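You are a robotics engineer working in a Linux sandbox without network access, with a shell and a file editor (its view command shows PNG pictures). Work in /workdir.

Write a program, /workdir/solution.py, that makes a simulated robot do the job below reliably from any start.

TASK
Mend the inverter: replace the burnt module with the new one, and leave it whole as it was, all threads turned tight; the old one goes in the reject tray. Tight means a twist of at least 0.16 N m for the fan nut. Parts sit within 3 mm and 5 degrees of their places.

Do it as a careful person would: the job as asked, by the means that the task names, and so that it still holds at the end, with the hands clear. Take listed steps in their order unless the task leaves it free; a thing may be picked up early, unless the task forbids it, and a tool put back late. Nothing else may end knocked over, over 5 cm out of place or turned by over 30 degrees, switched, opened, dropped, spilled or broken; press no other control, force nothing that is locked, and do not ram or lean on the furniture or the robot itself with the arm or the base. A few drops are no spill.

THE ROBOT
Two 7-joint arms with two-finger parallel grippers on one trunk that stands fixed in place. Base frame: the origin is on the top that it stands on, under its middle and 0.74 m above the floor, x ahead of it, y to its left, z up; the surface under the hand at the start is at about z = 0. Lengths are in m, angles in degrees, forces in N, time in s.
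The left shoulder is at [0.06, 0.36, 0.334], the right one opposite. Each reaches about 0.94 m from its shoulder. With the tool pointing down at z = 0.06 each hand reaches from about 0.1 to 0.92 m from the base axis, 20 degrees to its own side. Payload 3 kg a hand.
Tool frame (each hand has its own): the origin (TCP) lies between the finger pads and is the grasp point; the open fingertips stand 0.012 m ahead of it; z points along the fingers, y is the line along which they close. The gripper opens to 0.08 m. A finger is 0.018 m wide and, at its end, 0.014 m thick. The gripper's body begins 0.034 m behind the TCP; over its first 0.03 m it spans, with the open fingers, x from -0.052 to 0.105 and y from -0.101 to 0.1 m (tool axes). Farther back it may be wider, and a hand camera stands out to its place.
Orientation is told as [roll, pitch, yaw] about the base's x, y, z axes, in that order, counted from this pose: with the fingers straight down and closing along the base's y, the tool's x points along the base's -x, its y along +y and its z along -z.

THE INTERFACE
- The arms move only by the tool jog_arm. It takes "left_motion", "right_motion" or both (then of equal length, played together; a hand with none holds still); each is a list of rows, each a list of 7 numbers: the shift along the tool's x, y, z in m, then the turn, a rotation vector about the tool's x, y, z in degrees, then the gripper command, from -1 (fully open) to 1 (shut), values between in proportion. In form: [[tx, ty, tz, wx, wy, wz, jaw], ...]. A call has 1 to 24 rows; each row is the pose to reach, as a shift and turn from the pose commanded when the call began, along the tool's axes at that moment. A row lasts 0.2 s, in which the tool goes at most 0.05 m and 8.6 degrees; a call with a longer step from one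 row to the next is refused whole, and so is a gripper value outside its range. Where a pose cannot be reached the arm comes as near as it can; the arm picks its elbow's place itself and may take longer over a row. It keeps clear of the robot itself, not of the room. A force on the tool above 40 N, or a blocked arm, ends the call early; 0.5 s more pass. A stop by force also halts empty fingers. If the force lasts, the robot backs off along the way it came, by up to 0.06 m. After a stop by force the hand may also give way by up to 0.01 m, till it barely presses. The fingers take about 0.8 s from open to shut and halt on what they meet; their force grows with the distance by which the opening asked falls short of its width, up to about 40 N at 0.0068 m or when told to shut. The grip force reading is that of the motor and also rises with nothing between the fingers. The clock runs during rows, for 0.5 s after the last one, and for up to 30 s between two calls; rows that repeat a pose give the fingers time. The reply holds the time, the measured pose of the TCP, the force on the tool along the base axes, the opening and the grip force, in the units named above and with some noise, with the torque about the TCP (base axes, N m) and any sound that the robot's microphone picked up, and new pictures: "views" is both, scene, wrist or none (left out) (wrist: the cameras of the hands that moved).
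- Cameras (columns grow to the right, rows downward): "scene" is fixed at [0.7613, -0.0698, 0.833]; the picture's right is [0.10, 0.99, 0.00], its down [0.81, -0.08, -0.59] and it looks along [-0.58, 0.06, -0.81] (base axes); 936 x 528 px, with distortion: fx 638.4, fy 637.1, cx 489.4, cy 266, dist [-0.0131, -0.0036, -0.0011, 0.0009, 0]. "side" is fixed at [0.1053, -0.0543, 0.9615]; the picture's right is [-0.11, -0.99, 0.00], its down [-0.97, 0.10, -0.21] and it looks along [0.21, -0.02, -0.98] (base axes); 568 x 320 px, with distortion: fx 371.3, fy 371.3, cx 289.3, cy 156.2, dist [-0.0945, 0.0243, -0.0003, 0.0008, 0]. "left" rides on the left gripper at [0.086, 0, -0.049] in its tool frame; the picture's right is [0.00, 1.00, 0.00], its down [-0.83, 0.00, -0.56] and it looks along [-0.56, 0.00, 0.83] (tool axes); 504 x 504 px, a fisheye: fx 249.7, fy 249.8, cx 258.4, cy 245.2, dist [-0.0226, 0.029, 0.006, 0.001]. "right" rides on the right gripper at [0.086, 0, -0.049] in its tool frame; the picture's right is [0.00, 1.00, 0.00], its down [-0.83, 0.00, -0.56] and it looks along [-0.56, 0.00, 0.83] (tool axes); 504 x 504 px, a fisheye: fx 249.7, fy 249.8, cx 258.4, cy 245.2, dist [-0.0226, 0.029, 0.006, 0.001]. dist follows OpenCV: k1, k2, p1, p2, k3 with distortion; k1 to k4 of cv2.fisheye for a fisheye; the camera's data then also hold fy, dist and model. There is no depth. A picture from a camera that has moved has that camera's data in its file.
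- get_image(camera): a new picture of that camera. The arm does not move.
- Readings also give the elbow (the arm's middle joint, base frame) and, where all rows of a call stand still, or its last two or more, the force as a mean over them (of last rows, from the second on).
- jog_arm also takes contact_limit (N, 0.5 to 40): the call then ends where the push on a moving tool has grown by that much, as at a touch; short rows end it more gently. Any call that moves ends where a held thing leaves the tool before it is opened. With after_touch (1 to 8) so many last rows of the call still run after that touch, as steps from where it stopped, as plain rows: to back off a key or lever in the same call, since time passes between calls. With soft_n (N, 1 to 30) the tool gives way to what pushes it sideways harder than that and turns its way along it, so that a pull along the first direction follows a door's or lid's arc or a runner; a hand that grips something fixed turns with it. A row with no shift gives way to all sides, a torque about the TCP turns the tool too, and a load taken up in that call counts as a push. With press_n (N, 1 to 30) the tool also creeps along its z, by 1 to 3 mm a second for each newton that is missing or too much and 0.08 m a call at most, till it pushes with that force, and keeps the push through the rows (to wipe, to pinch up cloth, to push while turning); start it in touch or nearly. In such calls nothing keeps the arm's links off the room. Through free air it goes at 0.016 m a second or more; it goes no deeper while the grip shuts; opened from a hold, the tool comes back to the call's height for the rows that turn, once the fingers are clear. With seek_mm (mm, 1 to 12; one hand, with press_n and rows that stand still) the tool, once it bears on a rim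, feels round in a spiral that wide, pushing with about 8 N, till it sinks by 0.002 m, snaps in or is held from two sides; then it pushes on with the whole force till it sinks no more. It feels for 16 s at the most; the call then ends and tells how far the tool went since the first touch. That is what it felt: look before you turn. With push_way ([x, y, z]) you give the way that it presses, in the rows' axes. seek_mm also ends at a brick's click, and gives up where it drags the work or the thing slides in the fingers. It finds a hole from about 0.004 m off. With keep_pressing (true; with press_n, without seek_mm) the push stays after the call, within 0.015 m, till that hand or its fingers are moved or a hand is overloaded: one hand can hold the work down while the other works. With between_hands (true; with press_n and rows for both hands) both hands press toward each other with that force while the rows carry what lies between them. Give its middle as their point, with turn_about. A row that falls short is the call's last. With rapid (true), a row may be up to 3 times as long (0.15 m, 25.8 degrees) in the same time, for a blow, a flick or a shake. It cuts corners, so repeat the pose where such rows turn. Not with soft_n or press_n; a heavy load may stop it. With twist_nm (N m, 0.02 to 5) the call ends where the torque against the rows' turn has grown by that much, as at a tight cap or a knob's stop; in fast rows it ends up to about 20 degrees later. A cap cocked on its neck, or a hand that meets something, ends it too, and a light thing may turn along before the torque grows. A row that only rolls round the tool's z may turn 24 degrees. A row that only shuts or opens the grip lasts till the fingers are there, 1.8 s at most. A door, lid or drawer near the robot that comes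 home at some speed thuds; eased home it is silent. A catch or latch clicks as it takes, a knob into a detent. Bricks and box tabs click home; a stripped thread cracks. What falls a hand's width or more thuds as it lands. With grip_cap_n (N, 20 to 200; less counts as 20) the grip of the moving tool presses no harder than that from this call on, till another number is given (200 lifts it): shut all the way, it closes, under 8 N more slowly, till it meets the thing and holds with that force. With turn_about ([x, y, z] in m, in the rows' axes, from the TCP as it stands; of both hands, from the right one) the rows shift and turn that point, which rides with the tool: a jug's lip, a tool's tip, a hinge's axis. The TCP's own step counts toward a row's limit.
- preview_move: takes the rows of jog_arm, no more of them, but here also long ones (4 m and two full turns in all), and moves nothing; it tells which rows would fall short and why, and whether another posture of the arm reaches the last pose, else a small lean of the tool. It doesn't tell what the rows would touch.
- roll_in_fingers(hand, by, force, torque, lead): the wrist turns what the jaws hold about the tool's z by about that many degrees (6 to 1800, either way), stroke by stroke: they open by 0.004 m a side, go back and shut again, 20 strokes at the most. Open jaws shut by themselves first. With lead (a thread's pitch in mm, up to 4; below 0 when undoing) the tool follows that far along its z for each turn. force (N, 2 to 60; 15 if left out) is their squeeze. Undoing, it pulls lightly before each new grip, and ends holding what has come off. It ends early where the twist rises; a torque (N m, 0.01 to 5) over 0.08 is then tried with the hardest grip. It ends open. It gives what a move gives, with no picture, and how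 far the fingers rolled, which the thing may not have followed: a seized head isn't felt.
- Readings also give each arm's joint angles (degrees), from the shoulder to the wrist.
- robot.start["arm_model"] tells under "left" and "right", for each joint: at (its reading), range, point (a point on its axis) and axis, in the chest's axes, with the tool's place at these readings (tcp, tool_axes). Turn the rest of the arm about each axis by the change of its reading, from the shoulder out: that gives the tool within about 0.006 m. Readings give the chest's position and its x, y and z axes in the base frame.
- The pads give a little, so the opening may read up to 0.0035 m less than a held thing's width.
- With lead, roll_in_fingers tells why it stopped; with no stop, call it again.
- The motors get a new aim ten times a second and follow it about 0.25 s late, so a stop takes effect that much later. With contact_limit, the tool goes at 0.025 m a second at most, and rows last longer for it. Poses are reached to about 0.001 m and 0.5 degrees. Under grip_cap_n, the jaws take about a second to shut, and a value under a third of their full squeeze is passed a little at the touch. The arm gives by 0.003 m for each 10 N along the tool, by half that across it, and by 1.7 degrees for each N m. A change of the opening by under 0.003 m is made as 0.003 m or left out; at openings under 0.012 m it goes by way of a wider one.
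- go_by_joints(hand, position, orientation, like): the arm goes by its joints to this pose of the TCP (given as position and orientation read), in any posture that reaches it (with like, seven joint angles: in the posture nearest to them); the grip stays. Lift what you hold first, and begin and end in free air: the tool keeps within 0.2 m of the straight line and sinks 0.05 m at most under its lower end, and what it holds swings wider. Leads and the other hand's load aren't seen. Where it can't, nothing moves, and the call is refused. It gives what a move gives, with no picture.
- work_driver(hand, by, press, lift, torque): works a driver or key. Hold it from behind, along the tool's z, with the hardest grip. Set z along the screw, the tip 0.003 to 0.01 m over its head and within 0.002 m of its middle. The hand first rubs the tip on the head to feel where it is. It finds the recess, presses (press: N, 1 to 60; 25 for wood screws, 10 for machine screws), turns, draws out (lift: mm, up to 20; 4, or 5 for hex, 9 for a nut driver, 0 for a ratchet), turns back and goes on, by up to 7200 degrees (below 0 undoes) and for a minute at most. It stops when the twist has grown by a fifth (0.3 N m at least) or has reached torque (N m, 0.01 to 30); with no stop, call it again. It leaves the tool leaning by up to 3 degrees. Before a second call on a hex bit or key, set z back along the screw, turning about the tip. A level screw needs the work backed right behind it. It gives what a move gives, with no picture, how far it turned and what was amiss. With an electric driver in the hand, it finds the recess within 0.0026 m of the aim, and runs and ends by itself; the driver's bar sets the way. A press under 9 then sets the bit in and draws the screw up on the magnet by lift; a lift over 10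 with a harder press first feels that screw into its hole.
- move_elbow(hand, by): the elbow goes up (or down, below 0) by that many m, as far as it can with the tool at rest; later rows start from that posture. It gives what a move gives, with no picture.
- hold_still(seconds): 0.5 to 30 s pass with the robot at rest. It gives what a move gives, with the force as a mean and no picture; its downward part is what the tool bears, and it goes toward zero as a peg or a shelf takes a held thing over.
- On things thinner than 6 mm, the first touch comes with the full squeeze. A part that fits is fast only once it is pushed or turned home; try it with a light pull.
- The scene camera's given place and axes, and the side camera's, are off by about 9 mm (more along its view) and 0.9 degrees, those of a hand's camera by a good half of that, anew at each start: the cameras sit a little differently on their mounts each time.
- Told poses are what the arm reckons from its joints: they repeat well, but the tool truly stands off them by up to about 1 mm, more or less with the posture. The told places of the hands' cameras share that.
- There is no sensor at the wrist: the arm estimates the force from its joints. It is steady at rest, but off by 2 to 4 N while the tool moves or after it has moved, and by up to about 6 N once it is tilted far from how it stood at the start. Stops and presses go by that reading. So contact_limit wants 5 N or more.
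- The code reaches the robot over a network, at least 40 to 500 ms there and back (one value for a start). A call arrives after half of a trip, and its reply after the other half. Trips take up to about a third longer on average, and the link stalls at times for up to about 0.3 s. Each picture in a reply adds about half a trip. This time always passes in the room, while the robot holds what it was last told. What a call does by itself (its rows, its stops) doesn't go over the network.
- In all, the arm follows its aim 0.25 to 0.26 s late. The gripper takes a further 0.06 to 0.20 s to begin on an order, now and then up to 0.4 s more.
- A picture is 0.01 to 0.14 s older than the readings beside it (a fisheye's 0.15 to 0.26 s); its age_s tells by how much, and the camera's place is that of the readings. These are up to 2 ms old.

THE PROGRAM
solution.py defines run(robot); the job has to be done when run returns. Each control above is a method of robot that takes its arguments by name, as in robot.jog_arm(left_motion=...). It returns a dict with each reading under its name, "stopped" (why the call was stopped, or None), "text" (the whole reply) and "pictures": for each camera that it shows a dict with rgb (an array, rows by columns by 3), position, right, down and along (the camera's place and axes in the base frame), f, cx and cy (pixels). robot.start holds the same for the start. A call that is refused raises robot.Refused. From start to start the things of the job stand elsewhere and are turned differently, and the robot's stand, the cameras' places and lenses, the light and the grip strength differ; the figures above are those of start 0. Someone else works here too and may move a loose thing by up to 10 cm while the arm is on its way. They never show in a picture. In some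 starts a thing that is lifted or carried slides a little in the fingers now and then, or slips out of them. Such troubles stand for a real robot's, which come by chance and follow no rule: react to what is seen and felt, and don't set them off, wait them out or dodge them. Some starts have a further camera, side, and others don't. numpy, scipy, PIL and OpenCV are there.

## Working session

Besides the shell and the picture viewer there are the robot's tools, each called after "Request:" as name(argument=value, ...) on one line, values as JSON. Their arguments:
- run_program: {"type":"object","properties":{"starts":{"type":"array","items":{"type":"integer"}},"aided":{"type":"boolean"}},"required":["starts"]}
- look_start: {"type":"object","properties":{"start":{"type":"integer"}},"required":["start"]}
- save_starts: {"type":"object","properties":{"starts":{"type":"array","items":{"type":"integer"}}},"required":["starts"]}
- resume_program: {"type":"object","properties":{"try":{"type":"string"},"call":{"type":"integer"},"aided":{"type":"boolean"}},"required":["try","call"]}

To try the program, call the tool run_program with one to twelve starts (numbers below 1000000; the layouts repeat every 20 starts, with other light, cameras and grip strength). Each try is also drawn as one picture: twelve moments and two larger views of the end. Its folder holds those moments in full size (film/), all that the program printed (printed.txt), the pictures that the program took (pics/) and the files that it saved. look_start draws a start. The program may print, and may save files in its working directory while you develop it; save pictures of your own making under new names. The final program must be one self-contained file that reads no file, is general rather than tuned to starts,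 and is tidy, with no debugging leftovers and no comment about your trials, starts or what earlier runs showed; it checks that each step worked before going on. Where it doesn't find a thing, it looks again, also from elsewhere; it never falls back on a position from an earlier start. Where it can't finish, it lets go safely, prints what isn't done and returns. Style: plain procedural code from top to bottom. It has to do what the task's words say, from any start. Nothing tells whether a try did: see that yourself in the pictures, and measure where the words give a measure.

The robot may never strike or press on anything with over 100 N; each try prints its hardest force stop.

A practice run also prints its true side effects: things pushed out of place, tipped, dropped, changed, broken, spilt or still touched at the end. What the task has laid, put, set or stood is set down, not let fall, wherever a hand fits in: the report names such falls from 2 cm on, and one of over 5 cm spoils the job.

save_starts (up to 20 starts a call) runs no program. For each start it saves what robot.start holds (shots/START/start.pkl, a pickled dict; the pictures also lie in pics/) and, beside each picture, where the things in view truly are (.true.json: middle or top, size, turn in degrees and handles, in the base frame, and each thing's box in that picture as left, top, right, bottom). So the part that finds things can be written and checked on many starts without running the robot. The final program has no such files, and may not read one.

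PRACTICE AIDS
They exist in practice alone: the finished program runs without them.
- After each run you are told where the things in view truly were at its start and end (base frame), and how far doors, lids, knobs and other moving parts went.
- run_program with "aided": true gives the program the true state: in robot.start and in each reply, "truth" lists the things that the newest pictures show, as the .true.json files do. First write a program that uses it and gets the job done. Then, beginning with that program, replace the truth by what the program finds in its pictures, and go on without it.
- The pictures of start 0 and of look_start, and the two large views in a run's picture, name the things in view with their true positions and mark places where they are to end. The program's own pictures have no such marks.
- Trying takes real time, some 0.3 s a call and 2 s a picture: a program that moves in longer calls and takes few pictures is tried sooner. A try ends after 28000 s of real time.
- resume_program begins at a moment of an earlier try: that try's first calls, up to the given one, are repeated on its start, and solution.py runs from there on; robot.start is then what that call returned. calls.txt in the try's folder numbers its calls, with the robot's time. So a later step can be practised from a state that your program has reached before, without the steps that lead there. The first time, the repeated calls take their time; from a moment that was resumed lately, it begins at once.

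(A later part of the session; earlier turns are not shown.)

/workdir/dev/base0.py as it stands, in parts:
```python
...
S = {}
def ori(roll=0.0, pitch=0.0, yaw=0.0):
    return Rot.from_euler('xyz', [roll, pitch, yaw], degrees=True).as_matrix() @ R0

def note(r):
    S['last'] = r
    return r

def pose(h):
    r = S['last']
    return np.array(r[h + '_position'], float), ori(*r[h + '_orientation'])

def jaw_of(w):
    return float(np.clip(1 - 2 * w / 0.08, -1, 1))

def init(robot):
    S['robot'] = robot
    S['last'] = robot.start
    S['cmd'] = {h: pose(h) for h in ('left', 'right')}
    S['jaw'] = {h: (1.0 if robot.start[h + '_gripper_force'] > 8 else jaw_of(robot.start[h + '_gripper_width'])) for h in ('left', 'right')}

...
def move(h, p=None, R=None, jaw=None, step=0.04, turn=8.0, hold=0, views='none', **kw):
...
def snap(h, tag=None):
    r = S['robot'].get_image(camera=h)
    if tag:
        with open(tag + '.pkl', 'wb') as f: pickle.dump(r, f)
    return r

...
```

View /workdir/view/a.png

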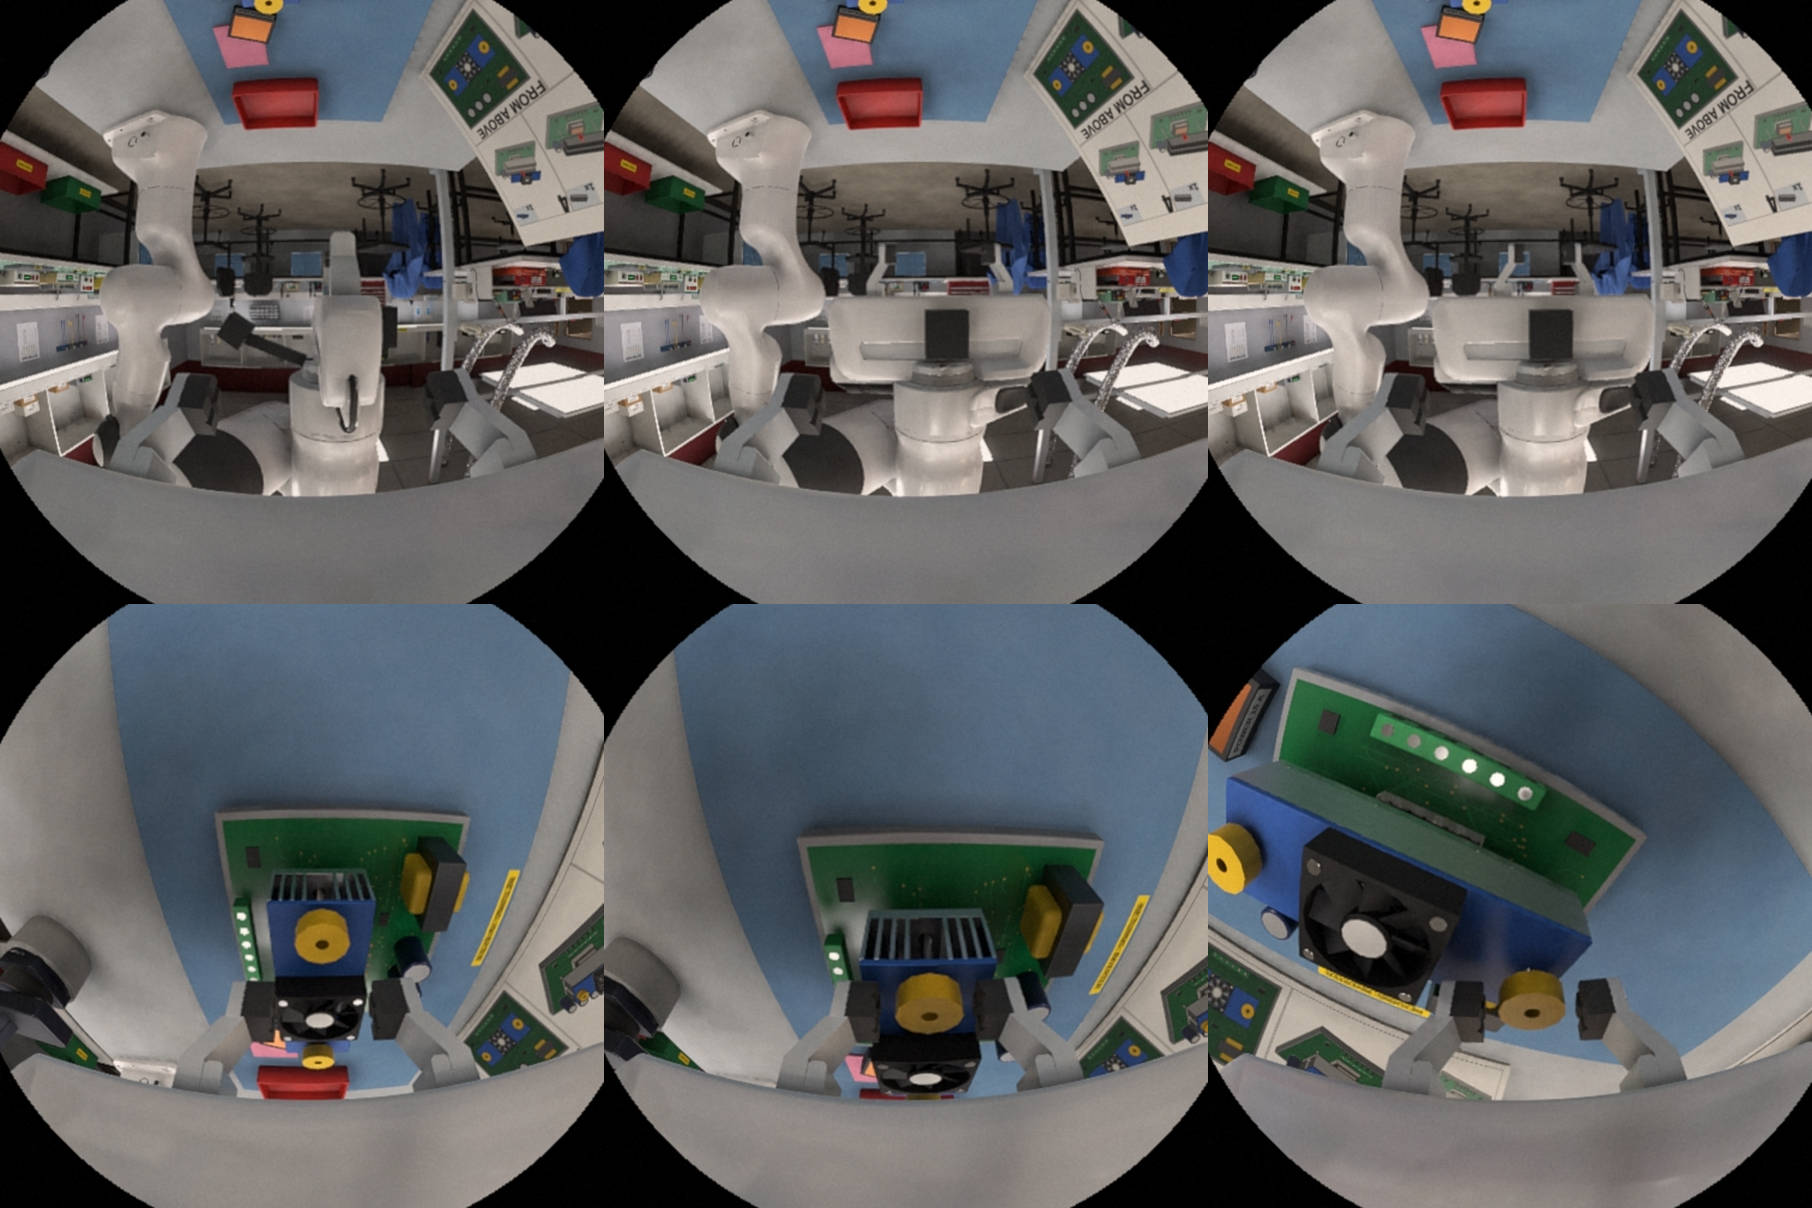

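```bash
cd /workdir; ls -la --time-style=full-iso runs/003_start0 solution.py dev/ex2.py | cut -c30-; cat > dev/cam.py <<'EOF'
import numpy as np, json, cv2
def loadpic(path):
    c = json.load(open(path[:-4] + '.json'))
    c = {k: (np.array(v) if isinstance(v, list) else v) for k, v in c.items()}
    c['rgb'] = cv2.imread(path)[:, :, ::-1].copy()
    return c
def ray(c, uv):
    uv = np.array(uv, float).reshape(-1, 2)
    x = (uv[:, 0] - c['cx']) / c['f']; y = (uv[:, 1] - c['cy']) / c['fy']
    rd = np.hypot(x, y); th = rd.copy(); k = c['dist']
    for _ in range(10):
        t2 = th * th
        th = rd / (1 + t2 * (k[0] + t2 * (k[1] + t2 * (k[2] + t2 * k[3]))))
    s = np.sin(th) / np.maximum(rd, 1e-9)
    return np.outer(x * s, c['right']) + np.outer(y * s, c['down']) + np.outer(np.cos(th), c['along'])
def hit(c, uv, axis, val):
    d = ray(c, uv); t = (val - c['position'][axis]) / d[:, axis]
    return c['position'] + d * t[:, None]
def proj(c, P):
    q = (np.array(P, float).reshape(-1, 3) - c['position']) @ np.array([c['right'], c['down'], c['along']]).T
    r = np.hypot(q[:, 0], q[:, 1]); th = np.arctan2(r, q[:, 2]); k = c['dist']; t2 = th * th
    s = th * (1 + t2 * (k[0] + t2 * (k[1] + t2 * (k[2] + t2 * k[3])))) / np.maximum(r, 1e-9)
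    return np.c_[c['cx'] + c['f'] * q[:, 0] * s, c['cy'] + c['fy'] * q[:, 1] * s]
def ortho(c, o, a, b, na, nb, res):
    i, j = np.meshgrid(np.arange(na), np.arange(nb))
    P = np.array(o) + (i.ravel()[:, None] * np.array(a) + j.ravel()[:, None] * np.array(b)) * res
    uv = proj(c, P).astype(np.float32).reshape(nb, na, 2)
    return cv2.remap(c['rgb'], uv[..., 0], uv[..., 1], cv2.INTER_CUBIC)
def grid(im, step):
    im = im.copy()
    for k in range(0, im.shape[1], step): im[::4, k] = (255, 0, 0)
    for k in range(0, im.shape[0], step): im[k, ::4] = (255, 0, 0)
    return im
EOF
python3 - <<'EOF'
import sys; sys.path.insert(0,'dev')
from cam import *
ims=[]
for n,yy in ((5,-0.12),(10,-0.12)):
    c=loadpic(f'runs/003_start0/pics/{n:03d}_left.png')
    im=ortho(c,[0.36-0.12,yy,0.30+0.12],[1,0,0],[0,0,-1],800,470,0.0003)
    g=im.copy()
    for k in range(0,25): g[::4,min(799,int(k*0.01/0.0003))]=(255,0,0) if k!=12 else (0,255,0)
    for k in range(0,15): g[int(k*0.01/0.0003),::4]=(255,0,0) if k!=12 else (0,255,0)
    ims.append(g)
cv2.imwrite('view/a.png',np.hstack(ims)[:,:,::-1])
EOF
```

```text
 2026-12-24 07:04:23.254450737 +0000 dev/ex2.py
 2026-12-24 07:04:23.256939781 +0000 solution.py



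096 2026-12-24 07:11:04.622432712 +0000 .
096 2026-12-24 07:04:52.614449418 +0000 ..
533 1970-01-01 00:00:00.000000000 +0000 calls.txt
096 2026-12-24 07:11:04.614432712 +0000 film
479 1970-01-01 00:00:00.000000000 +0000 film.png
096 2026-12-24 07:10:42.661476422 +0000 pics
287 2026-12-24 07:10:42.670433698 +0000 printed.txt
940 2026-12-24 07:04:52.619812356 +0000 solution.py
```

View /workdir/view/a.png

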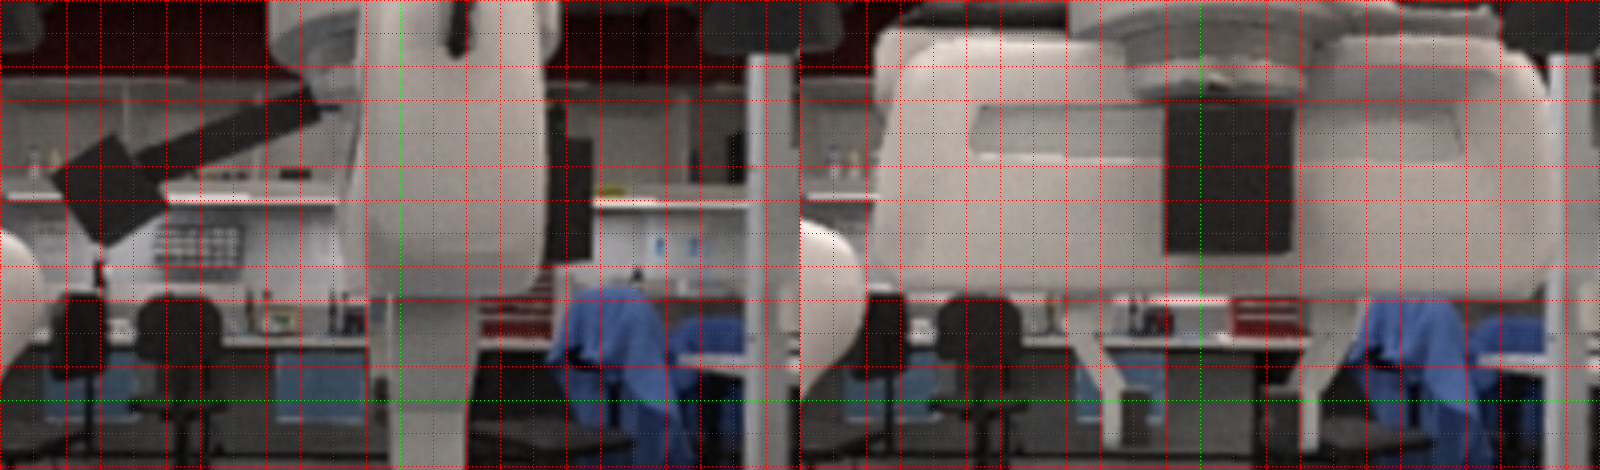

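```bash
cd /workdir; cat >> dev/base0.py <<'EOF'

def tr(r, name):
    print('   truth', [(t['name'], t.get('centre'), t['yaw'], t.get('tilt')) for t in r.get('truth', []) if name in t['name']])

def rows_call(h, rows, **kw):
    pc, Rc = S['cmd'][h]
    r = note(S['robot'].jog_arm(**{h + '_motion': [[float(v) for v in row] for row in rows]}, **kw))
    S['jaw'][h] = rows[-1][6]
    if r['stopped'] or 'press_n' in kw or 'soft_n' in kw:
        S['cmd'][h] = pose(h)
    else:
        S['cmd'][h] = (pc + Rc @ np.array(rows[-1][:3]), Rc @ Rot.from_rotvec(rows[-1][3:6], degrees=True).as_matrix())
    return r

def spin(deg, jaw, dz=0.0, shift=(0, 0)):
    n = int(np.ceil(abs(deg) / 23.5))
    return [[shift[0], shift[1], dz, 0, 0, deg * (i + 1) / n, jaw] for i in range(n)]

def grip(h, jaw, **kw):
    return rows_call(h, [[0, 0, 0, 0, 0, 0, jaw]], **kw)

def still(h, n=3, **kw):
    return rows_call(h, [[0, 0, 0, 0, 0, 0, S['jaw'][h]]] * n, **kw)

def short(tag, h):
    r = S['last']
    d = (np.array(r[h + '_position']) - S['cmd'][h][0]) * 1000
    print(tag, 't=%.1f' % r['time_s'], r[h + '_position'], 'd', d.round(1), r[h + '_orientation'], 'F', r[h + '_force'], 'T', r[h + '_ft_torque'], 'w', r[h + '_gripper_width'], r[h + '_gripper_force'], 'j7', r[h + '_joint angles'][6], r['stopped'] or '', [l for l in r['text'].split('\n') if not l.startswith(('left', 'right', 'chest', 'time_s'))] or '')
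EOF
cat > dev/ex3.py <<'EOF'

def undo(h, x, y):
    op = jaw_of(0.034)
    move(h, [x, y, 0.13], ori(0, 0, -90), jaw=op)
    move(h, [x, y, 0.0925], step=0.02, hold=1); short('at', h)
    j7 = S['last'][h + '_joint angles'][6]
    rows_call(h, spin(j7 + 45 + 140, op)); short('wound', h)
    z = 0.0925
    for i in range(16):
        grip(h, 1); short(' shut', h)
        rows = spin(-280, 1)
        rows += [[0, 0, -0.0031, 0, 0, -280, 1]] * 3
        r = rows_call(h, rows); short(' turned %d' % i, h)
        if i >= 9: tr(snap(h), 'nut')
        if r[h + '_force'][2] > -3.5:
            print('off'); break
        rows = [[0, 0, 0.0025, 0, 0, 0, 1], [0, 0, 0.0025, 0, 0, 0, op]] + spin(280, op, 0.0025)
        rows_call(h, rows); short(' back', h)
    move(h, [x, y, 0.125], contact_limit=10); short('lifted', h)
    tr(snap(h), 'nut')

def setdown(h, x, y, z, R, op):
    p = S['cmd'][h][0]
    move(h, [x, y, p[2]], R)
    move(h, [x, y, z + 0.008]); short('over', h)
    move(h, [x, y, z - 0.004], contact_limit=5, step=0.002); short('down', h)
    grip(h, op); snap(h)
    move(h, [x, y, z + 0.05], hold=1); tr(snap(h), '')

def run(robot):
    init(robot)
    T = {t['name']: t for t in robot.start['truth']}
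    cx, cy = T['fan bracket']['centre'][:2]
    move('right', [0.36, -0.36, 0.33])
    h = 'left'
    move(h, [0.4, 0.2, 0.33])
    move(h, [cx, cy + 0.062, 0.2], ori(0, 0, -90))
    undo(h, cx, cy + 0.062)
    p = S['cmd'][h][0]
    rows_call(h, spin(140, 1)); move(h, None, ori(0, 0, -90), hold=1); snap(h)
    setdown(h, cx + 0.09, cy + 0.32, 0.008 + 0.0145, ori(0, 0, -90), jaw_of(0.04))
    move(h, [cx + 0.09, cy + 0.32, 0.13])
EOF
cat dev/base0.py dev/ex3.py > solution.py
```

```text
(no output)
```

Request:
run_program(starts=[0,17], aided=true)

```text
start 0: the program ran to its end; ended at 95 s after 42 calls; force stops 0; side effects: none; picture: runs/004_start0/film.png
truly, at the start (base frame, m): finned heat sink middle [0.304, 0.045, 0.06], turned -90.0 degrees; fan bracket middle [0.304, 0.045, 0.084], turned -90.0 degrees; new module middle [0.272, -0.096, 0.021], turned -20.0 degrees; fan nut middle [0.304, 0.107, 0.085], turned -90.0 degrees; fan nut middle [0.304, -0.017, 0.085], turned -90.0 degrees; burnt module middle [0.304, 0.045, 0.035], turned -90.0 degrees; reject tray top [0.287, -0.27, 0.012], turned -90.0 degrees; inverter leaflet middle [0.615, 0.004, 0.133], turned -94.0 degrees; inverter chassis middle [0.322, 0.045, 0.047], turned -90.0 degrees; repair kit board middle [0.327, 0.045, 0.006], turned -90.0 degrees; reject tray middle [0.287, -0.27, 0.023], turned -90.0 degrees
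truly, at the end (base frame, m): finned heat sink middle [0.304, 0.045, 0.06], turned -90.0 degrees; fan bracket middle [0.304, 0.045, 0.084], turned -90.0 degrees; new module middle [0.272, -0.095, 0.021], turned -20.0 degrees; fan nut middle [0.393, 0.365, 0.015], turned -148.0 degrees; fan nut middle [0.304, -0.017, 0.085], turned -90.0 degrees; burnt module middle [0.304, 0.045, 0.035], turned -90.0 degrees; reject tray top [0.287, -0.27, 0.012], turned -90.0 degrees; reject tray middle [0.287, -0.27, 0.023], turned -90.0 degrees; inverter chassis middle [0.322, 0.045, 0.047], turned -90.0 degrees; repair kit board middle [0.327, 0.045, 0.006], turned -90.0 degrees; carton leaflet middle [0.35, 0.764, 0.133], turned 180.0 degrees; inverter leaflet middle [0.615, 0.004, 0.133], turned -94.0 degrees
0.22] w 0.0227 40.1 j7 -186.0  
 turned 5 t=61.8 [0.3033, 0.1071, 0.0961] d [-0.7  0.1 -2.5] [-0.1, 0.0, 49.1] F [3.8, -2.6, -8.7] T [0.06, -0.19, -0.03] w 0.0227 40.2 j7 94.8  
 back t=65.5 [0.3039, 0.1068, 0.0966] d [-0.1 -0.2  0.5] [0.0, -0.1, 128.5] F [0.7, 1.0, 0.3] T [-0.21, -0.17, 0.02] w 0.0338 0.0 j7 -186.0  
 shut t=66.7 [0.3038, 0.1067, 0.0966] d [-0.2 -0.3  0.5] [0.1, -0.1, 128.7] F [0.1, 0.3, -0.3] T [-0.09, -0.15, -0.04] w 0.0216 39.9 j7 -185.8  
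 turned 6 t=70.4 [0.3031, 0.1067, 0.0972] d [-0.9 -0.3 -2. ] [0.2, 0.0, 49.0] F [-2.6, -5.5, -6.8] T [0.03, -0.21, -0.02] w 0.0214 40.3 j7 94.5  
 back t=74.1 [0.3038, 0.1068, 0.0965] d [-0.2 -0.2 -0.2] [0.2, 0.0, 128.2] F [1.2, 0.3, 0.9] T [-0.03, -0.04, 0.03] w 0.0334 0.1 j7 -186.8  
 shut t=75.2 [0.3038, 0.1069, 0.0967] d [-0.2 -0.1 -0. ] [0.2, -0.1, 128.6] F [1.8, -0.2, 1.1] T [0.0, 0.07, -0.01] w 0.0224 40.1 j7 -186.4  
 turned 7 t=78.9 [0.3037, 0.107, 0.0996] d [-0.3  0.  -0.2] [0.3, -0.1, 48.8] F [0.4, -1.7, 0.4] T [0.09, -0.16, -0.09] w 0.0224 40.1 j7 94.0  
off
lifted t=80.7 [0.3033, 0.1071, 0.1252] d [-0.7  0.1  0.2] [0.3, -0.1, 48.8] F [-0.2, -0.9, -0.3] T [0.02, -0.06, -0.18] w 0.0224 40.6 j7 89.7  
   truth [('fan nut', [0.303, 0.107, 0.118], -9.0, 0), ('fan nut', [0.304, -0.017, 0.085], -90.0, 0)]
over t=88.2 [0.3938, 0.3652, 0.0312] d [-0.2  0.2  0.7] [0.2, 0.0, -89.8] F [0.2, -0.3, 0.0] T [0.13, 0.0, -0.06] w 0.0224 40.0 j7 -109.7  
down t=90.4 [0.3937, 0.3651, 0.0223] d [0. 0. 0.] [0.2, 0.0, -89.8] F [0.0, 0.3, -0.5] T [-0.07, -0.17, 0.01] w 0.0224 40.1 j7 -110.4 stopped in row 7 (left hand): the force on the tool changed by as much as was asked; the commanded pose now lies on the row's line, as far along as the tool got ["stopped in row 7 (left hand): the force on the tool changed by as much as was asked; the commanded pose now lies on the row's line, as far along as the tool got"]
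   truth [('finned heat sink', [0.304, 0.045, 0.06], -90.0, 0), ('fan bracket', [0.304, 0.045, 0.084], -90.0, 0), ('new module', [0.272, -0.095, 0.021], -20.0, 8), ('fan nut', [0.393, 0.365, 0.015], -148.0, 0), ('fan nut', [0.304, -0.017, 0.085], -90.0, 0), ('burnt module', [0.304, 0.045, 0.035], -90.0, 0), ('reject tray', None, -90.0, None), ('inverter chassis', [0.322, 0.045, 0.047], -90.0, 0), ('reject tray', [0.287, -0.27, 0.023], -90.0, 0), ('repair kit board', [0.327, 0.045, 0.006], -90.0, 0), ('carton leaflet', [0.35, 0.764, 0.133], 180.0, 0), ('inverter leaflet', [0.615, 0.004, 0.133], -94.0, 0)]

start 17: the program ran to its end; ended at 97 s after 42 calls; force stops 0; side effects: none; picture: runs/004_start17/film.png
truly, at the start (base frame, m): finned heat sink middle [0.254, -0.055, 0.06], turned -90.0 degrees; fan bracket middle [0.254, -0.055, 0.084], turned -90.0 degrees; new module middle [0.13, -0.222, 0.018], turned -23.0 degrees; fan nut middle [0.254, 0.007, 0.085], turned -90.0 degrees; fan nut middle [0.254, -0.117, 0.085], turned -90.0 degrees; burnt module middle [0.254, -0.055, 0.035], turned -90.0 degrees; reject tray top [0.237, -0.37, 0.012], turned -90.0 degrees; inverter leaflet middle [0.561, -0.023, 0.133], turned -94.0 degrees; reject tray middle [0.237, -0.37, 0.023], turned -90.0 degrees; inverter chassis middle [0.272, -0.055, 0.047], turned -90.0 degrees
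truly, at the end (base frame, m): finned heat sink middle [0.254, -0.055, 0.06], turned -90.0 degrees; fan bracket middle [0.254, -0.055, 0.084], turned -90.0 degrees; new module middle [0.13, -0.222, 0.018], turned -23.0 degrees; fan nut middle [0.344, 0.266, 0.015], turned -130.0 degrees; fan nut middle [0.254, -0.117, 0.085], turned -90.0 degrees; burnt module middle [0.254, -0.055, 0.035], turned -90.0 degrees; reject tray top [0.237, -0.37, 0.012], turned -90.0 degrees; reject tray middle [0.237, -0.37, 0.023], turned -90.0 degrees; inverter chassis middle [0.272, -0.055, 0.047], turned -90.0 degrees; repair kit board middle [0.277, -0.055, 0.006], turned -90.0 degrees; inverter leaflet middle [0.561, -0.023, 0.133], turned -94.0 degrees; carton leaflet middle [0.3, 0.664, 0.133], turned -180.0 degrees
0, -0.05] w 0.0224 38.3 j7 -182.8  
 turned 5 t=61.6 [0.2541, 0.0071, 0.0961] d [ 0.1  0.1 -2.5] [-0.3, 0.2, 31.7] F [1.1, -4.8, -9.1] T [-0.05, 0.03, 0.1] w 0.022 38.3 j7 90.7  
 back t=65.3 [0.2538, 0.0071, 0.0959] d [-0.2  0.1 -0.2] [0.2, -0.1, 110.8] F [1.3, -0.1, 0.0] T [0.08, -0.01, -0.03] w 0.0343 0.1 j7 -184.2  
 shut t=66.6 [0.254, 0.0071, 0.0961] d [ 0.   0.1 -0. ] [0.2, -0.1, 111.3] F [1.3, -0.9, 0.3] T [0.2, 0.01, -0.07] w 0.0231 38.1 j7 -183.6  
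 turned 6 t=70.3 [0.254, 0.0072, 0.0966] d [ 0.   0.2 -2.6] [0.0, -0.1, 31.3] F [0.3, -4.3, -8.0] T [0.11, -0.01, -0.12] w 0.0231 38.8 j7 92.2  
 back t=74.1 [0.2546, 0.0073, 0.0967] d [ 0.6  0.3 -0. ] [0.1, -0.1, 110.9] F [1.5, -0.8, 0.1] T [-0.02, 0.04, -0.13] w 0.0339 0.0 j7 -182.9  
 shut t=75.4 [0.2539, 0.0072, 0.0967] d [-0.1  0.2 -0. ] [0.1, 0.0, 111.1] F [-0.1, -0.9, 0.9] T [-0.06, 0.14, -0.16] w 0.0227 38.2 j7 -182.6  
 turned 7 t=79.1 [0.2542, 0.0072, 0.0998] d [ 0.2  0.2 -0. ] [-0.1, -0.1, 31.3] F [0.3, -0.6, 0.2] T [0.04, 0.07, -0.08] w 0.0227 37.9 j7 92.1  
off
lifted t=80.8 [0.2541, 0.0077, 0.1251] d [0.1 0.7 0.1] [-0.1, -0.1, 31.3] F [-0.4, -1.9, -0.4] T [0.21, 0.09, -0.14] w 0.0227 38.2 j7 92.7  
   truth [('fan nut', [0.254, 0.008, 0.118], -9.0, 0), ('fan nut', [0.254, -0.117, 0.085], -90.0, 0)]
over t=89.0 [0.3447, 0.2656, 0.031] d [0.7 0.6 0.5] [0.0, 0.1, -90.1] F [1.2, -0.2, 0.7] T [0.03, 0.11, -0.16] w 0.0227 38.3 j7 -101.8  
down t=91.3 [0.3442, 0.2655, 0.0223] d [0. 0. 0.] [-0.1, 0.1, -90.2] F [1.9, -0.4, 0.7] T [0.13, 0.25, 0.03] w 0.0227 37.9 j7 -103.1 stopped in row 7 (left hand): the force on the tool changed by as much as was asked; the commanded pose now lies on the row's line, as far along as the tool got ["stopped in row 7 (left hand): the force on the tool changed by as much as was asked; the commanded pose now lies on the row's line, as far along as the tool got"]
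   truth [('finned heat sink', [0.254, -0.055, 0.06], -90.0, 0), ('fan bracket', [0.254, -0.055, 0.084], -90.0, 0), ('new module', [0.13, -0.222, 0.018], -23.0, 0), ('fan nut', [0.344, 0.266, 0.015], -130.0, 0), ('fan nut', [0.254, -0.117, 0.085], -90.0, 0), ('burnt module', [0.254, -0.055, 0.035], -90.0, 0), ('reject tray', None, -90.0, None), ('inverter chassis', [0.272, -0.055, 0.047], -90.0, 0), ('reject tray', [0.237, -0.37, 0.023], -90.0, 0), ('repair kit board', [0.277, -0.055, 0.006], -90.0, 0), ('inverter leaflet', [0.561, -0.023, 0.133], -94.0, 0), ('carton leaflet', [0.3, 0.664, 0.133], -180.0, 0)]
```

```bash
cd /workdir; ls runs; grep -v truth runs/004_start0/printed.txt | cut -c1-200 | head -60
```

```text
002_start0
003_start0
004_start0
004_start17
at t=10.4 [0.3038, 0.1071, 0.0924] d [-0.2  0.1 -0.1] [0.0, 0.0, -90.0] F [0.4, -1.7, 0.6] T [0.25, -0.2, -0.03] w 0.0339 0.1 j7 -43.7  
wound t=12.5 [0.3037, 0.107, 0.0924] d [-0.3  0.  -0.1] [0.3, -0.1, 128.5] F [0.2, -0.5, 0.1] T [0.03, -0.04, 0.11] w 0.0339 0.0 j7 -186.1  
 shut t=13.6 [0.3037, 0.1071, 0.0925] d [-0.3  0.1  0. ] [-0.1, 0.2, 128.9] F [-0.4, -0.6, 0.1] T [0.08, -0.13, 0.16] w 0.0229 40.1 j7 -184.6  
 turned 0 t=17.4 [0.3037, 0.1073, 0.0927] d [-0.3  0.3 -2.9] [-0.2, 0.1, 48.9] F [3.6, -2.2, -8.0] T [-0.36, -0.09, -0.04] w 0.0229 40.2 j7 94.8  
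 back t=21.1 [0.3035, 0.1071, 0.0927] d [-0.5  0.1 -0.4] [0.0, 0.3, 128.3] F [0.2, -0.9, 0.9] T [-0.04, -0.14, 0.01] w 0.0339 0.0 j7 -185.4  
 shut t=22.2 [0.3036, 0.1071, 0.0929] d [-0.4  0.1 -0.2] [0.0, 0.3, 128.8] F [0.3, -0.6, 0.9] T [-0.07, -0.25, -0.02] w 0.0221 39.7 j7 -184.9  
 turned 1 t=26.0 [0.3033, 0.1071, 0.0938] d [-0.7  0.1 -2.4] [0.1, -0.2, 48.8] F [-0.3, -1.1, -6.4] T [0.02, -0.21, -0.03] w 0.0216 39.7 j7 95.5  
 back t=29.7 [0.3037, 0.1072, 0.0936] d [-0.3  0.2 -0.1] [0.0, -0.1, 128.2] F [0.2, -0.4, 0.5] T [-0.08, -0.11, -0.17] w 0.0336 0.0 j7 -185.7  
 shut t=31.0 [0.3035, 0.107, 0.0938] d [-0.5  0.   0.1] [0.0, -0.1, 128.6] F [0.9, -0.5, -0.2] T [-0.03, -0.03, -0.15] w 0.0224 40.2 j7 -185.3  
 turned 2 t=34.8 [0.3035, 0.1071, 0.0944] d [-0.5  0.1 -2.4] [0.2, 0.0, 48.7] F [1.0, -0.8, -6.5] T [-0.17, -0.04, -0.11] w 0.0216 40.5 j7 94.8  
 back t=38.7 [0.3039, 0.1066, 0.0942] d [-0.1 -0.4 -0.1] [0.0, -0.3, 128.3] F [-0.2, -0.5, 0.6] T [-0.04, -0.19, 0.08] w 0.0336 0.0 j7 -185.3  
 shut t=40.0 [0.3033, 0.1075, 0.094] d [-0.7  0.5 -0.3] [-0.1, -0.3, 128.6] F [-1.0, -1.8, 0.4] T [-0.16, -0.07, -0.03] w 0.0226 39.5 j7 -185.0  
 turned 3 t=43.7 [0.3036, 0.1074, 0.0948] d [-0.4  0.4 -2.6] [0.0, 0.0, 49.1] F [2.7, -3.0, -9.2] T [0.18, -0.07, -0.1] w 0.0224 39.9 j7 95.1  
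 back t=47.6 [0.3036, 0.1075, 0.0947] d [-0.4  0.5 -0.2] [0.0, -0.1, 128.4] F [-0.5, -0.1, -0.7] T [-0.02, -0.27, -0.12] w 0.0344 0.0 j7 -185.7  
 shut t=48.9 [0.3038, 0.107, 0.0949] d [-0.2  0.  -0. ] [0.1, 0.0, 128.6] F [-1.1, -2.2, -0.9] T [-0.05, -0.18, -0.17] w 0.023 39.4 j7 -185.5  
 turned 4 t=52.7 [0.3031, 0.1068, 0.0955] d [-0.9 -0.2 -2.5] [0.1, 0.0, 48.7] F [2.7, -2.5, -9.5] T [0.01, -0.14, -0.01] w 0.023 40.4 j7 94.6  
 back t=56.8 [0.3036, 0.1071, 0.0955] d [-0.4  0.1 -0. ] [0.1, 0.1, 128.1] F [-0.3, -0.3, -0.8] T [-0.12, -0.25, -0.18] w 0.0339 0.0 j7 -186.6  
 shut t=58.0 [0.3035, 0.107, 0.0955] d [-0.5  0.  -0. ] [0.1, 0.1, 128.5] F [-1.1, -0.5, -1.2] T [-0.27, -0.26, -0.22] w 0.0227 40.1 j7 -186.0  
 turned 5 t=61.8 [0.3033, 0.1071, 0.0961] d [-0.7  0.1 -2.5] [-0.1, 0.0, 49.1] F [3.8, -2.6, -8.7] T [0.06, -0.19, -0.03] w 0.0227 40.2 j7 94.8  
 back t=65.5 [0.3039, 0.1068, 0.0966] d [-0.1 -0.2  0.5] [0.0, -0.1, 128.5] F [0.7, 1.0, 0.3] T [-0.21, -0.17, 0.02] w 0.0338 0.0 j7 -186.0  
 shut t=66.7 [0.3038, 0.1067, 0.0966] d [-0.2 -0.3  0.5] [0.1, -0.1, 128.7] F [0.1, 0.3, -0.3] T [-0.09, -0.15, -0.04] w 0.0216 39.9 j7 -185.8  
 turned 6 t=70.4 [0.3031, 0.1067, 0.0972] d [-0.9 -0.3 -2. ] [0.2, 0.0, 49.0] F [-2.6, -5.5, -6.8] T [0.03, -0.21, -0.02] w 0.0214 40.3 j7 94.5  
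 back t=74.1 [0.3038, 0.1068, 0.0965] d [-0.2 -0.2 -0.2] [0.2, 0.0, 128.2] F [1.2, 0.3, 0.9] T [-0.03, -0.04, 0.03] w 0.0334 0.1 j7 -186.8  
 shut t=75.2 [0.3038, 0.1069, 0.0967] d [-0.2 -0.1 -0. ] [0.2, -0.1, 128.6] F [1.8, -0.2, 1.1] T [0.0, 0.07, -0.01] w 0.0224 40.1 j7 -186.4  
 turned 7 t=78.9 [0.3037, 0.107, 0.0996] d [-0.3  0.  -0.2] [0.3, -0.1, 48.8] F [0.4, -1.7, 0.4] T [0.09, -0.16, -0.09] w 0.0224 40.1 j7 94.0  
off
lifted t=80.7 [0.3033, 0.1071, 0.1252] d [-0.7  0.1  0.2] [0.3, -0.1, 48.8] F [-0.2, -0.9, -0.3] T [0.02, -0.06, -0.18] w 0.0224 40.6 j7 89.7  
over t=88.2 [0.3938, 0.3652, 0.0312] d [-0.2  0.2  0.7] [0.2, 0.0, -89.8] F [0.2, -0.3, 0.0] T [0.13, 0.0, -0.06] w 0.0224 40.0 j7 -109.7  
down t=90.4 [0.3937, 0.3651, 0.0223] d [0. 0. 0.] [0.2, 0.0, -89.8] F [0.0, 0.3, -0.5] T [-0.07, -0.17, 0.01] w 0.0224 40.1 j7 -110.4 stopped in row 7 (left hand): the force on the tool changed by as 
```

```bash
cd /workdir; ls -la --time-style=full-iso runs/004_start*/printed.txt runs/004_start*/solution.py | cut -c30-; python3 - <<'EOF'
s=open('dev/ex3.py').read()
s=s[:s.index('def run(robot)')].replace("short(' shut', h)","pass").replace("; short(' back', h)","")
s+='''
def run(robot):
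    init(robot)
    cx, cy = 0.304, 0.045
    h = 'left'
    D = ori(0, 0, -90)
    move(h, [cx, cy + 0.062, 0.13], D, hold=1); snap(h)
    undo(h, cx, cy - 0.062)
    rows_call(h, spin(140, 1)); move(h, None, D, hold=1); snap(h)
    setdown(h, cx + 0.03, cy + 0.32, 0.008 + 0.0145, D, jaw_of(0.04))
    move(h, [cx + 0.03, cy + 0.32, 0.16])
    move(h, [cx, cy, 0.16], jaw=jaw_of(0.066), hold=1); snap(h)
    move(h, [cx, cy, 0.0925], step=0.02, hold=1); snap(h)
    grip(h, 1); short('bracket', h); snap(h)
    move(h, [cx, cy, 0.098], step=0.002, contact_limit=10); short('lift', h); snap(h)
    move(h, [cx, cy, 0.125], step=0.01, contact_limit=10); short('lift', h); tr(snap(h), 'brack')
    setdown(h, cx + 0.085, cy + 0.2, 0.008 + 0.0175, D, jaw_of(0.066))
    move(h, [cx + 0.085, cy + 0.2, 0.16])
    move(h, [cx, cy, 0.16], hold=1); snap(h)
    move(h, [cx, cy, 0.11], hold=1); snap(h)
    move(h, [cx, cy, 0.072], step=0.02, hold=1); snap(h)
    grip(h, 1); short('sink', h); snap(h)
    move(h, [cx, cy, 0.10], step=0.005, contact_limit=10); short('lift', h); snap(h)
    move(h, [cx, cy, 0.13], step=0.005, contact_limit=10); short('lift', h); tr(snap(h), 'sink')
    setdown(h, cx - 0.01, cy + 0.2, 0.008 + 0.027, D, jaw_of(0.066))
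    move(h, [cx - 0.01, cy + 0.2, 0.16])
    move(h, [cx, cy, 0.11], hold=1); snap(h)
    move(h, [cx, cy, 0.12], ori(0, 0, 0), hold=1); snap(h)
    move(h, [0.36, 0.33, 0.25], ori(0, 0, 0))
    h = 'right'
    D = ori(0, 0, 90)
    move(h, [cx, cy, 0.12], D, jaw=jaw_of(0.05), hold=1); snap(h)
    move(h, [cx, cy, 0.07], hold=1, contact_limit=6); short('over', h); snap(h)
    move(h, [cx, cy, 0.049], step=0.005, hold=1, contact_limit=6); short('at', h); snap(h)
    grip(h, 1); short('module', h); snap(h)
    for k in range(1, 9):
        move(h, [cx, cy, 0.049 + 0.002 * k], hold=1); short('pull', h)
    move(h, [cx, cy, 0.07], hold=1); tr(snap(h), 'module')
    move(h, [cx, cy, 0.12], hold=1); snap(h)
'''
open('dev/ex4.py','w').write(s)
EOF
cat dev/base0.py dev/ex4.py > solution.py
```

```text
 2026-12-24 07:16:03.042419310 +0000 runs/004_start0/printed.txt
 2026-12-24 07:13:12.431708144 +0000 runs/004_start0/solution.py
 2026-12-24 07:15:58.198419528 +0000 runs/004_start17/printed.txt
 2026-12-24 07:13:13.591929320 +0000 runs/004_start17/solution.py
```

Request:
resume_program(try="runs/004_start0", call=42, aided=true)

```text
start 0: the program ran to its end; ended at 264 s after 104 calls; force stops 0; side effects: md burnt is still touched; picture: runs/005_start0/film.png
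truly, at the start (base frame, m): finned heat sink middle [0.304, 0.045, 0.06], turned -90.0 degrees; fan bracket middle [0.304, 0.045, 0.084], turned -90.0 degrees; new module middle [0.272, -0.096, 0.021], turned -20.0 degrees; fan nut middle [0.304, 0.107, 0.085], turned -90.0 degrees; fan nut middle [0.304, -0.017, 0.085], turned -90.0 degrees; burnt module middle [0.304, 0.045, 0.035], turned -90.0 degrees; reject tray top [0.287, -0.27, 0.012], turned -90.0 degrees; inverter leaflet middle [0.615, 0.004, 0.133], turned -94.0 degrees; inverter chassis middle [0.322, 0.045, 0.047], turned -90.0 degrees; repair kit board middle [0.327, 0.045, 0.006], turned -90.0 degrees; reject tray middle [0.287, -0.27, 0.023], turned -90.0 degrees
truly, at the end (base frame, m): finned heat sink middle [0.294, 0.244, 0.023], turned -90.0 degrees; fan bracket middle [0.389, 0.244, 0.017], turned -90.0 degrees; new module middle [0.272, -0.095, 0.021], turned -19.0 degrees; fan nut middle [0.393, 0.364, 0.015], turned -148.0 degrees; fan nut middle [0.333, 0.364, 0.015], turned -158.0 degrees; burnt module middle [0.303, 0.044, 0.107], turned -90.0 degrees; reject tray top [0.287, -0.27, 0.012], turned -90.0 degrees; inverter chassis middle [0.32, 0.044, 0.047], turned -90.0 degrees; repair kit board middle [0.327, 0.045, 0.006], turned -90.0 degrees; inverter leaflet middle [0.615, 0.004, 0.133], turned -94.0 degrees; reject tray middle [0.287, -0.27, 0.023], turned -90.0 degrees; carton leaflet middle [0.35, 0.764, 0.133], turned 180.0 degrees
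 by as much as was asked; the commanded pose now lies on the row's line, as far along as the tool got ["stopped in row 6 (left hand): the force on the tool changed by as much as was asked; the commanded pose now lies on the row's line, as far along as the tool got"]
   truth [('finned heat sink', [0.294, 0.244, 0.023], -90.0, 0), ('fan bracket', [0.389, 0.244, 0.017], -90.0, 0), ('new module', [0.272, -0.095, 0.021], -20.0, 8), ('fan nut', [0.393, 0.364, 0.015], -148.0, 0), ('fan nut', [0.333, 0.364, 0.015], -158.0, 0), ('burnt module', [0.303, 0.044, 0.035], -90.0, 0), ('reject tray', None, -90.0, None), ('inverter chassis', [0.321, 0.044, 0.047], -90.0, 0), ('repair kit board', [0.327, 0.045, 0.006], -90.0, 0), ('reject tray', [0.287, -0.27, 0.023], -90.0, 0), ('inverter leaflet', [0.615, 0.004, 0.133], -94.0, 0)]
over t=246.6 [0.3042, 0.0447, 0.07] d [ 0.2 -0.3  0. ] [0.2, 0.0, 90.0] F [1.1, 0.8, 1.3] T [0.01, 0.18, 0.07] w 0.0499 0.1 j7 -21.8  
at t=249.8 [0.3033, 0.0448, 0.0479] d [-0.7 -0.2 -1.1] [0.2, -0.1, 90.0] F [-0.6, 0.7, 0.9] T [0.05, -0.18, 0.08] w 0.0499 0.0 j7 -19.8  
module t=251.5 [0.3025, 0.0448, 0.0482] d [-1.5 -0.2 -0.8] [0.3, 0.0, 90.0] F [-4.1, 1.7, 2.1] T [0.0, -0.05, -0.01] w 0.0352 40.0 j7 -20.0  
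pull t=253.0 [0.3025, 0.0448, 0.0482] d [-1.5 -0.2 -2.8] [0.3, 0.0, 90.0] F [-1.3, 3.7, -3.7] T [0.02, -0.07, 0.01] w 0.0352 39.8 j7 -19.9  
pull t=254.2 [0.304, 0.0441, 0.0524] d [ 0.  -0.9 -0.6] [0.2, 0.0, 90.0] F [1.0, 0.7, 1.2] T [0.01, -0.02, -0.1] w 0.0352 39.9 j7 -20.3  ['heard: pop']
pull t=255.4 [0.3038, 0.0445, 0.0541] d [-0.2 -0.5 -0.9] [0.2, 0.0, 90.0] F [-0.7, 1.1, -2.9] T [-0.05, -0.18, -0.1] w 0.0352 40.0 j7 -20.4  
pull t=256.6 [0.304, 0.0446, 0.0561] d [ 0.  -0.4 -0.9] [0.2, 0.0, 90.0] F [-1.6, 0.1, -2.5] T [0.04, -0.26, -0.12] w 0.0352 40.3 j7 -20.6  
pull t=257.7 [0.3037, 0.0447, 0.0583] d [-0.3 -0.3 -0.7] [0.2, 0.0, 90.0] F [-1.5, 0.0, -2.1] T [0.01, -0.19, -0.11] w 0.0352 39.4 j7 -20.7  
pull t=258.8 [0.3037, 0.0445, 0.0603] d [-0.3 -0.5 -0.7] [0.2, 0.0, 90.0] F [-1.0, -1.8, -0.6] T [0.26, -0.14, -0.12] w 0.0352 40.2 j7 -20.9  
pull t=259.9 [0.3037, 0.0445, 0.0623] d [-0.3 -0.5 -0.7] [0.2, 0.0, 90.0] F [-1.9, -3.2, -0.3] T [0.44, -0.23, -0.15] w 0.0352 40.2 j7 -21.0  
pull t=261.1 [0.3036, 0.0446, 0.0643] d [-0.4 -0.4 -0.7] [0.2, 0.0, 90.0] F [0.0, -0.1, -0.4] T [0.13, -0.05, -0.18] w 0.0352 40.4 j7 -21.2  
   truth [('new module', [0.272, -0.095, 0.021], -19.0, 8), ('burnt module', [0.304, 0.044, 0.057], -90.0, 0)]
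```

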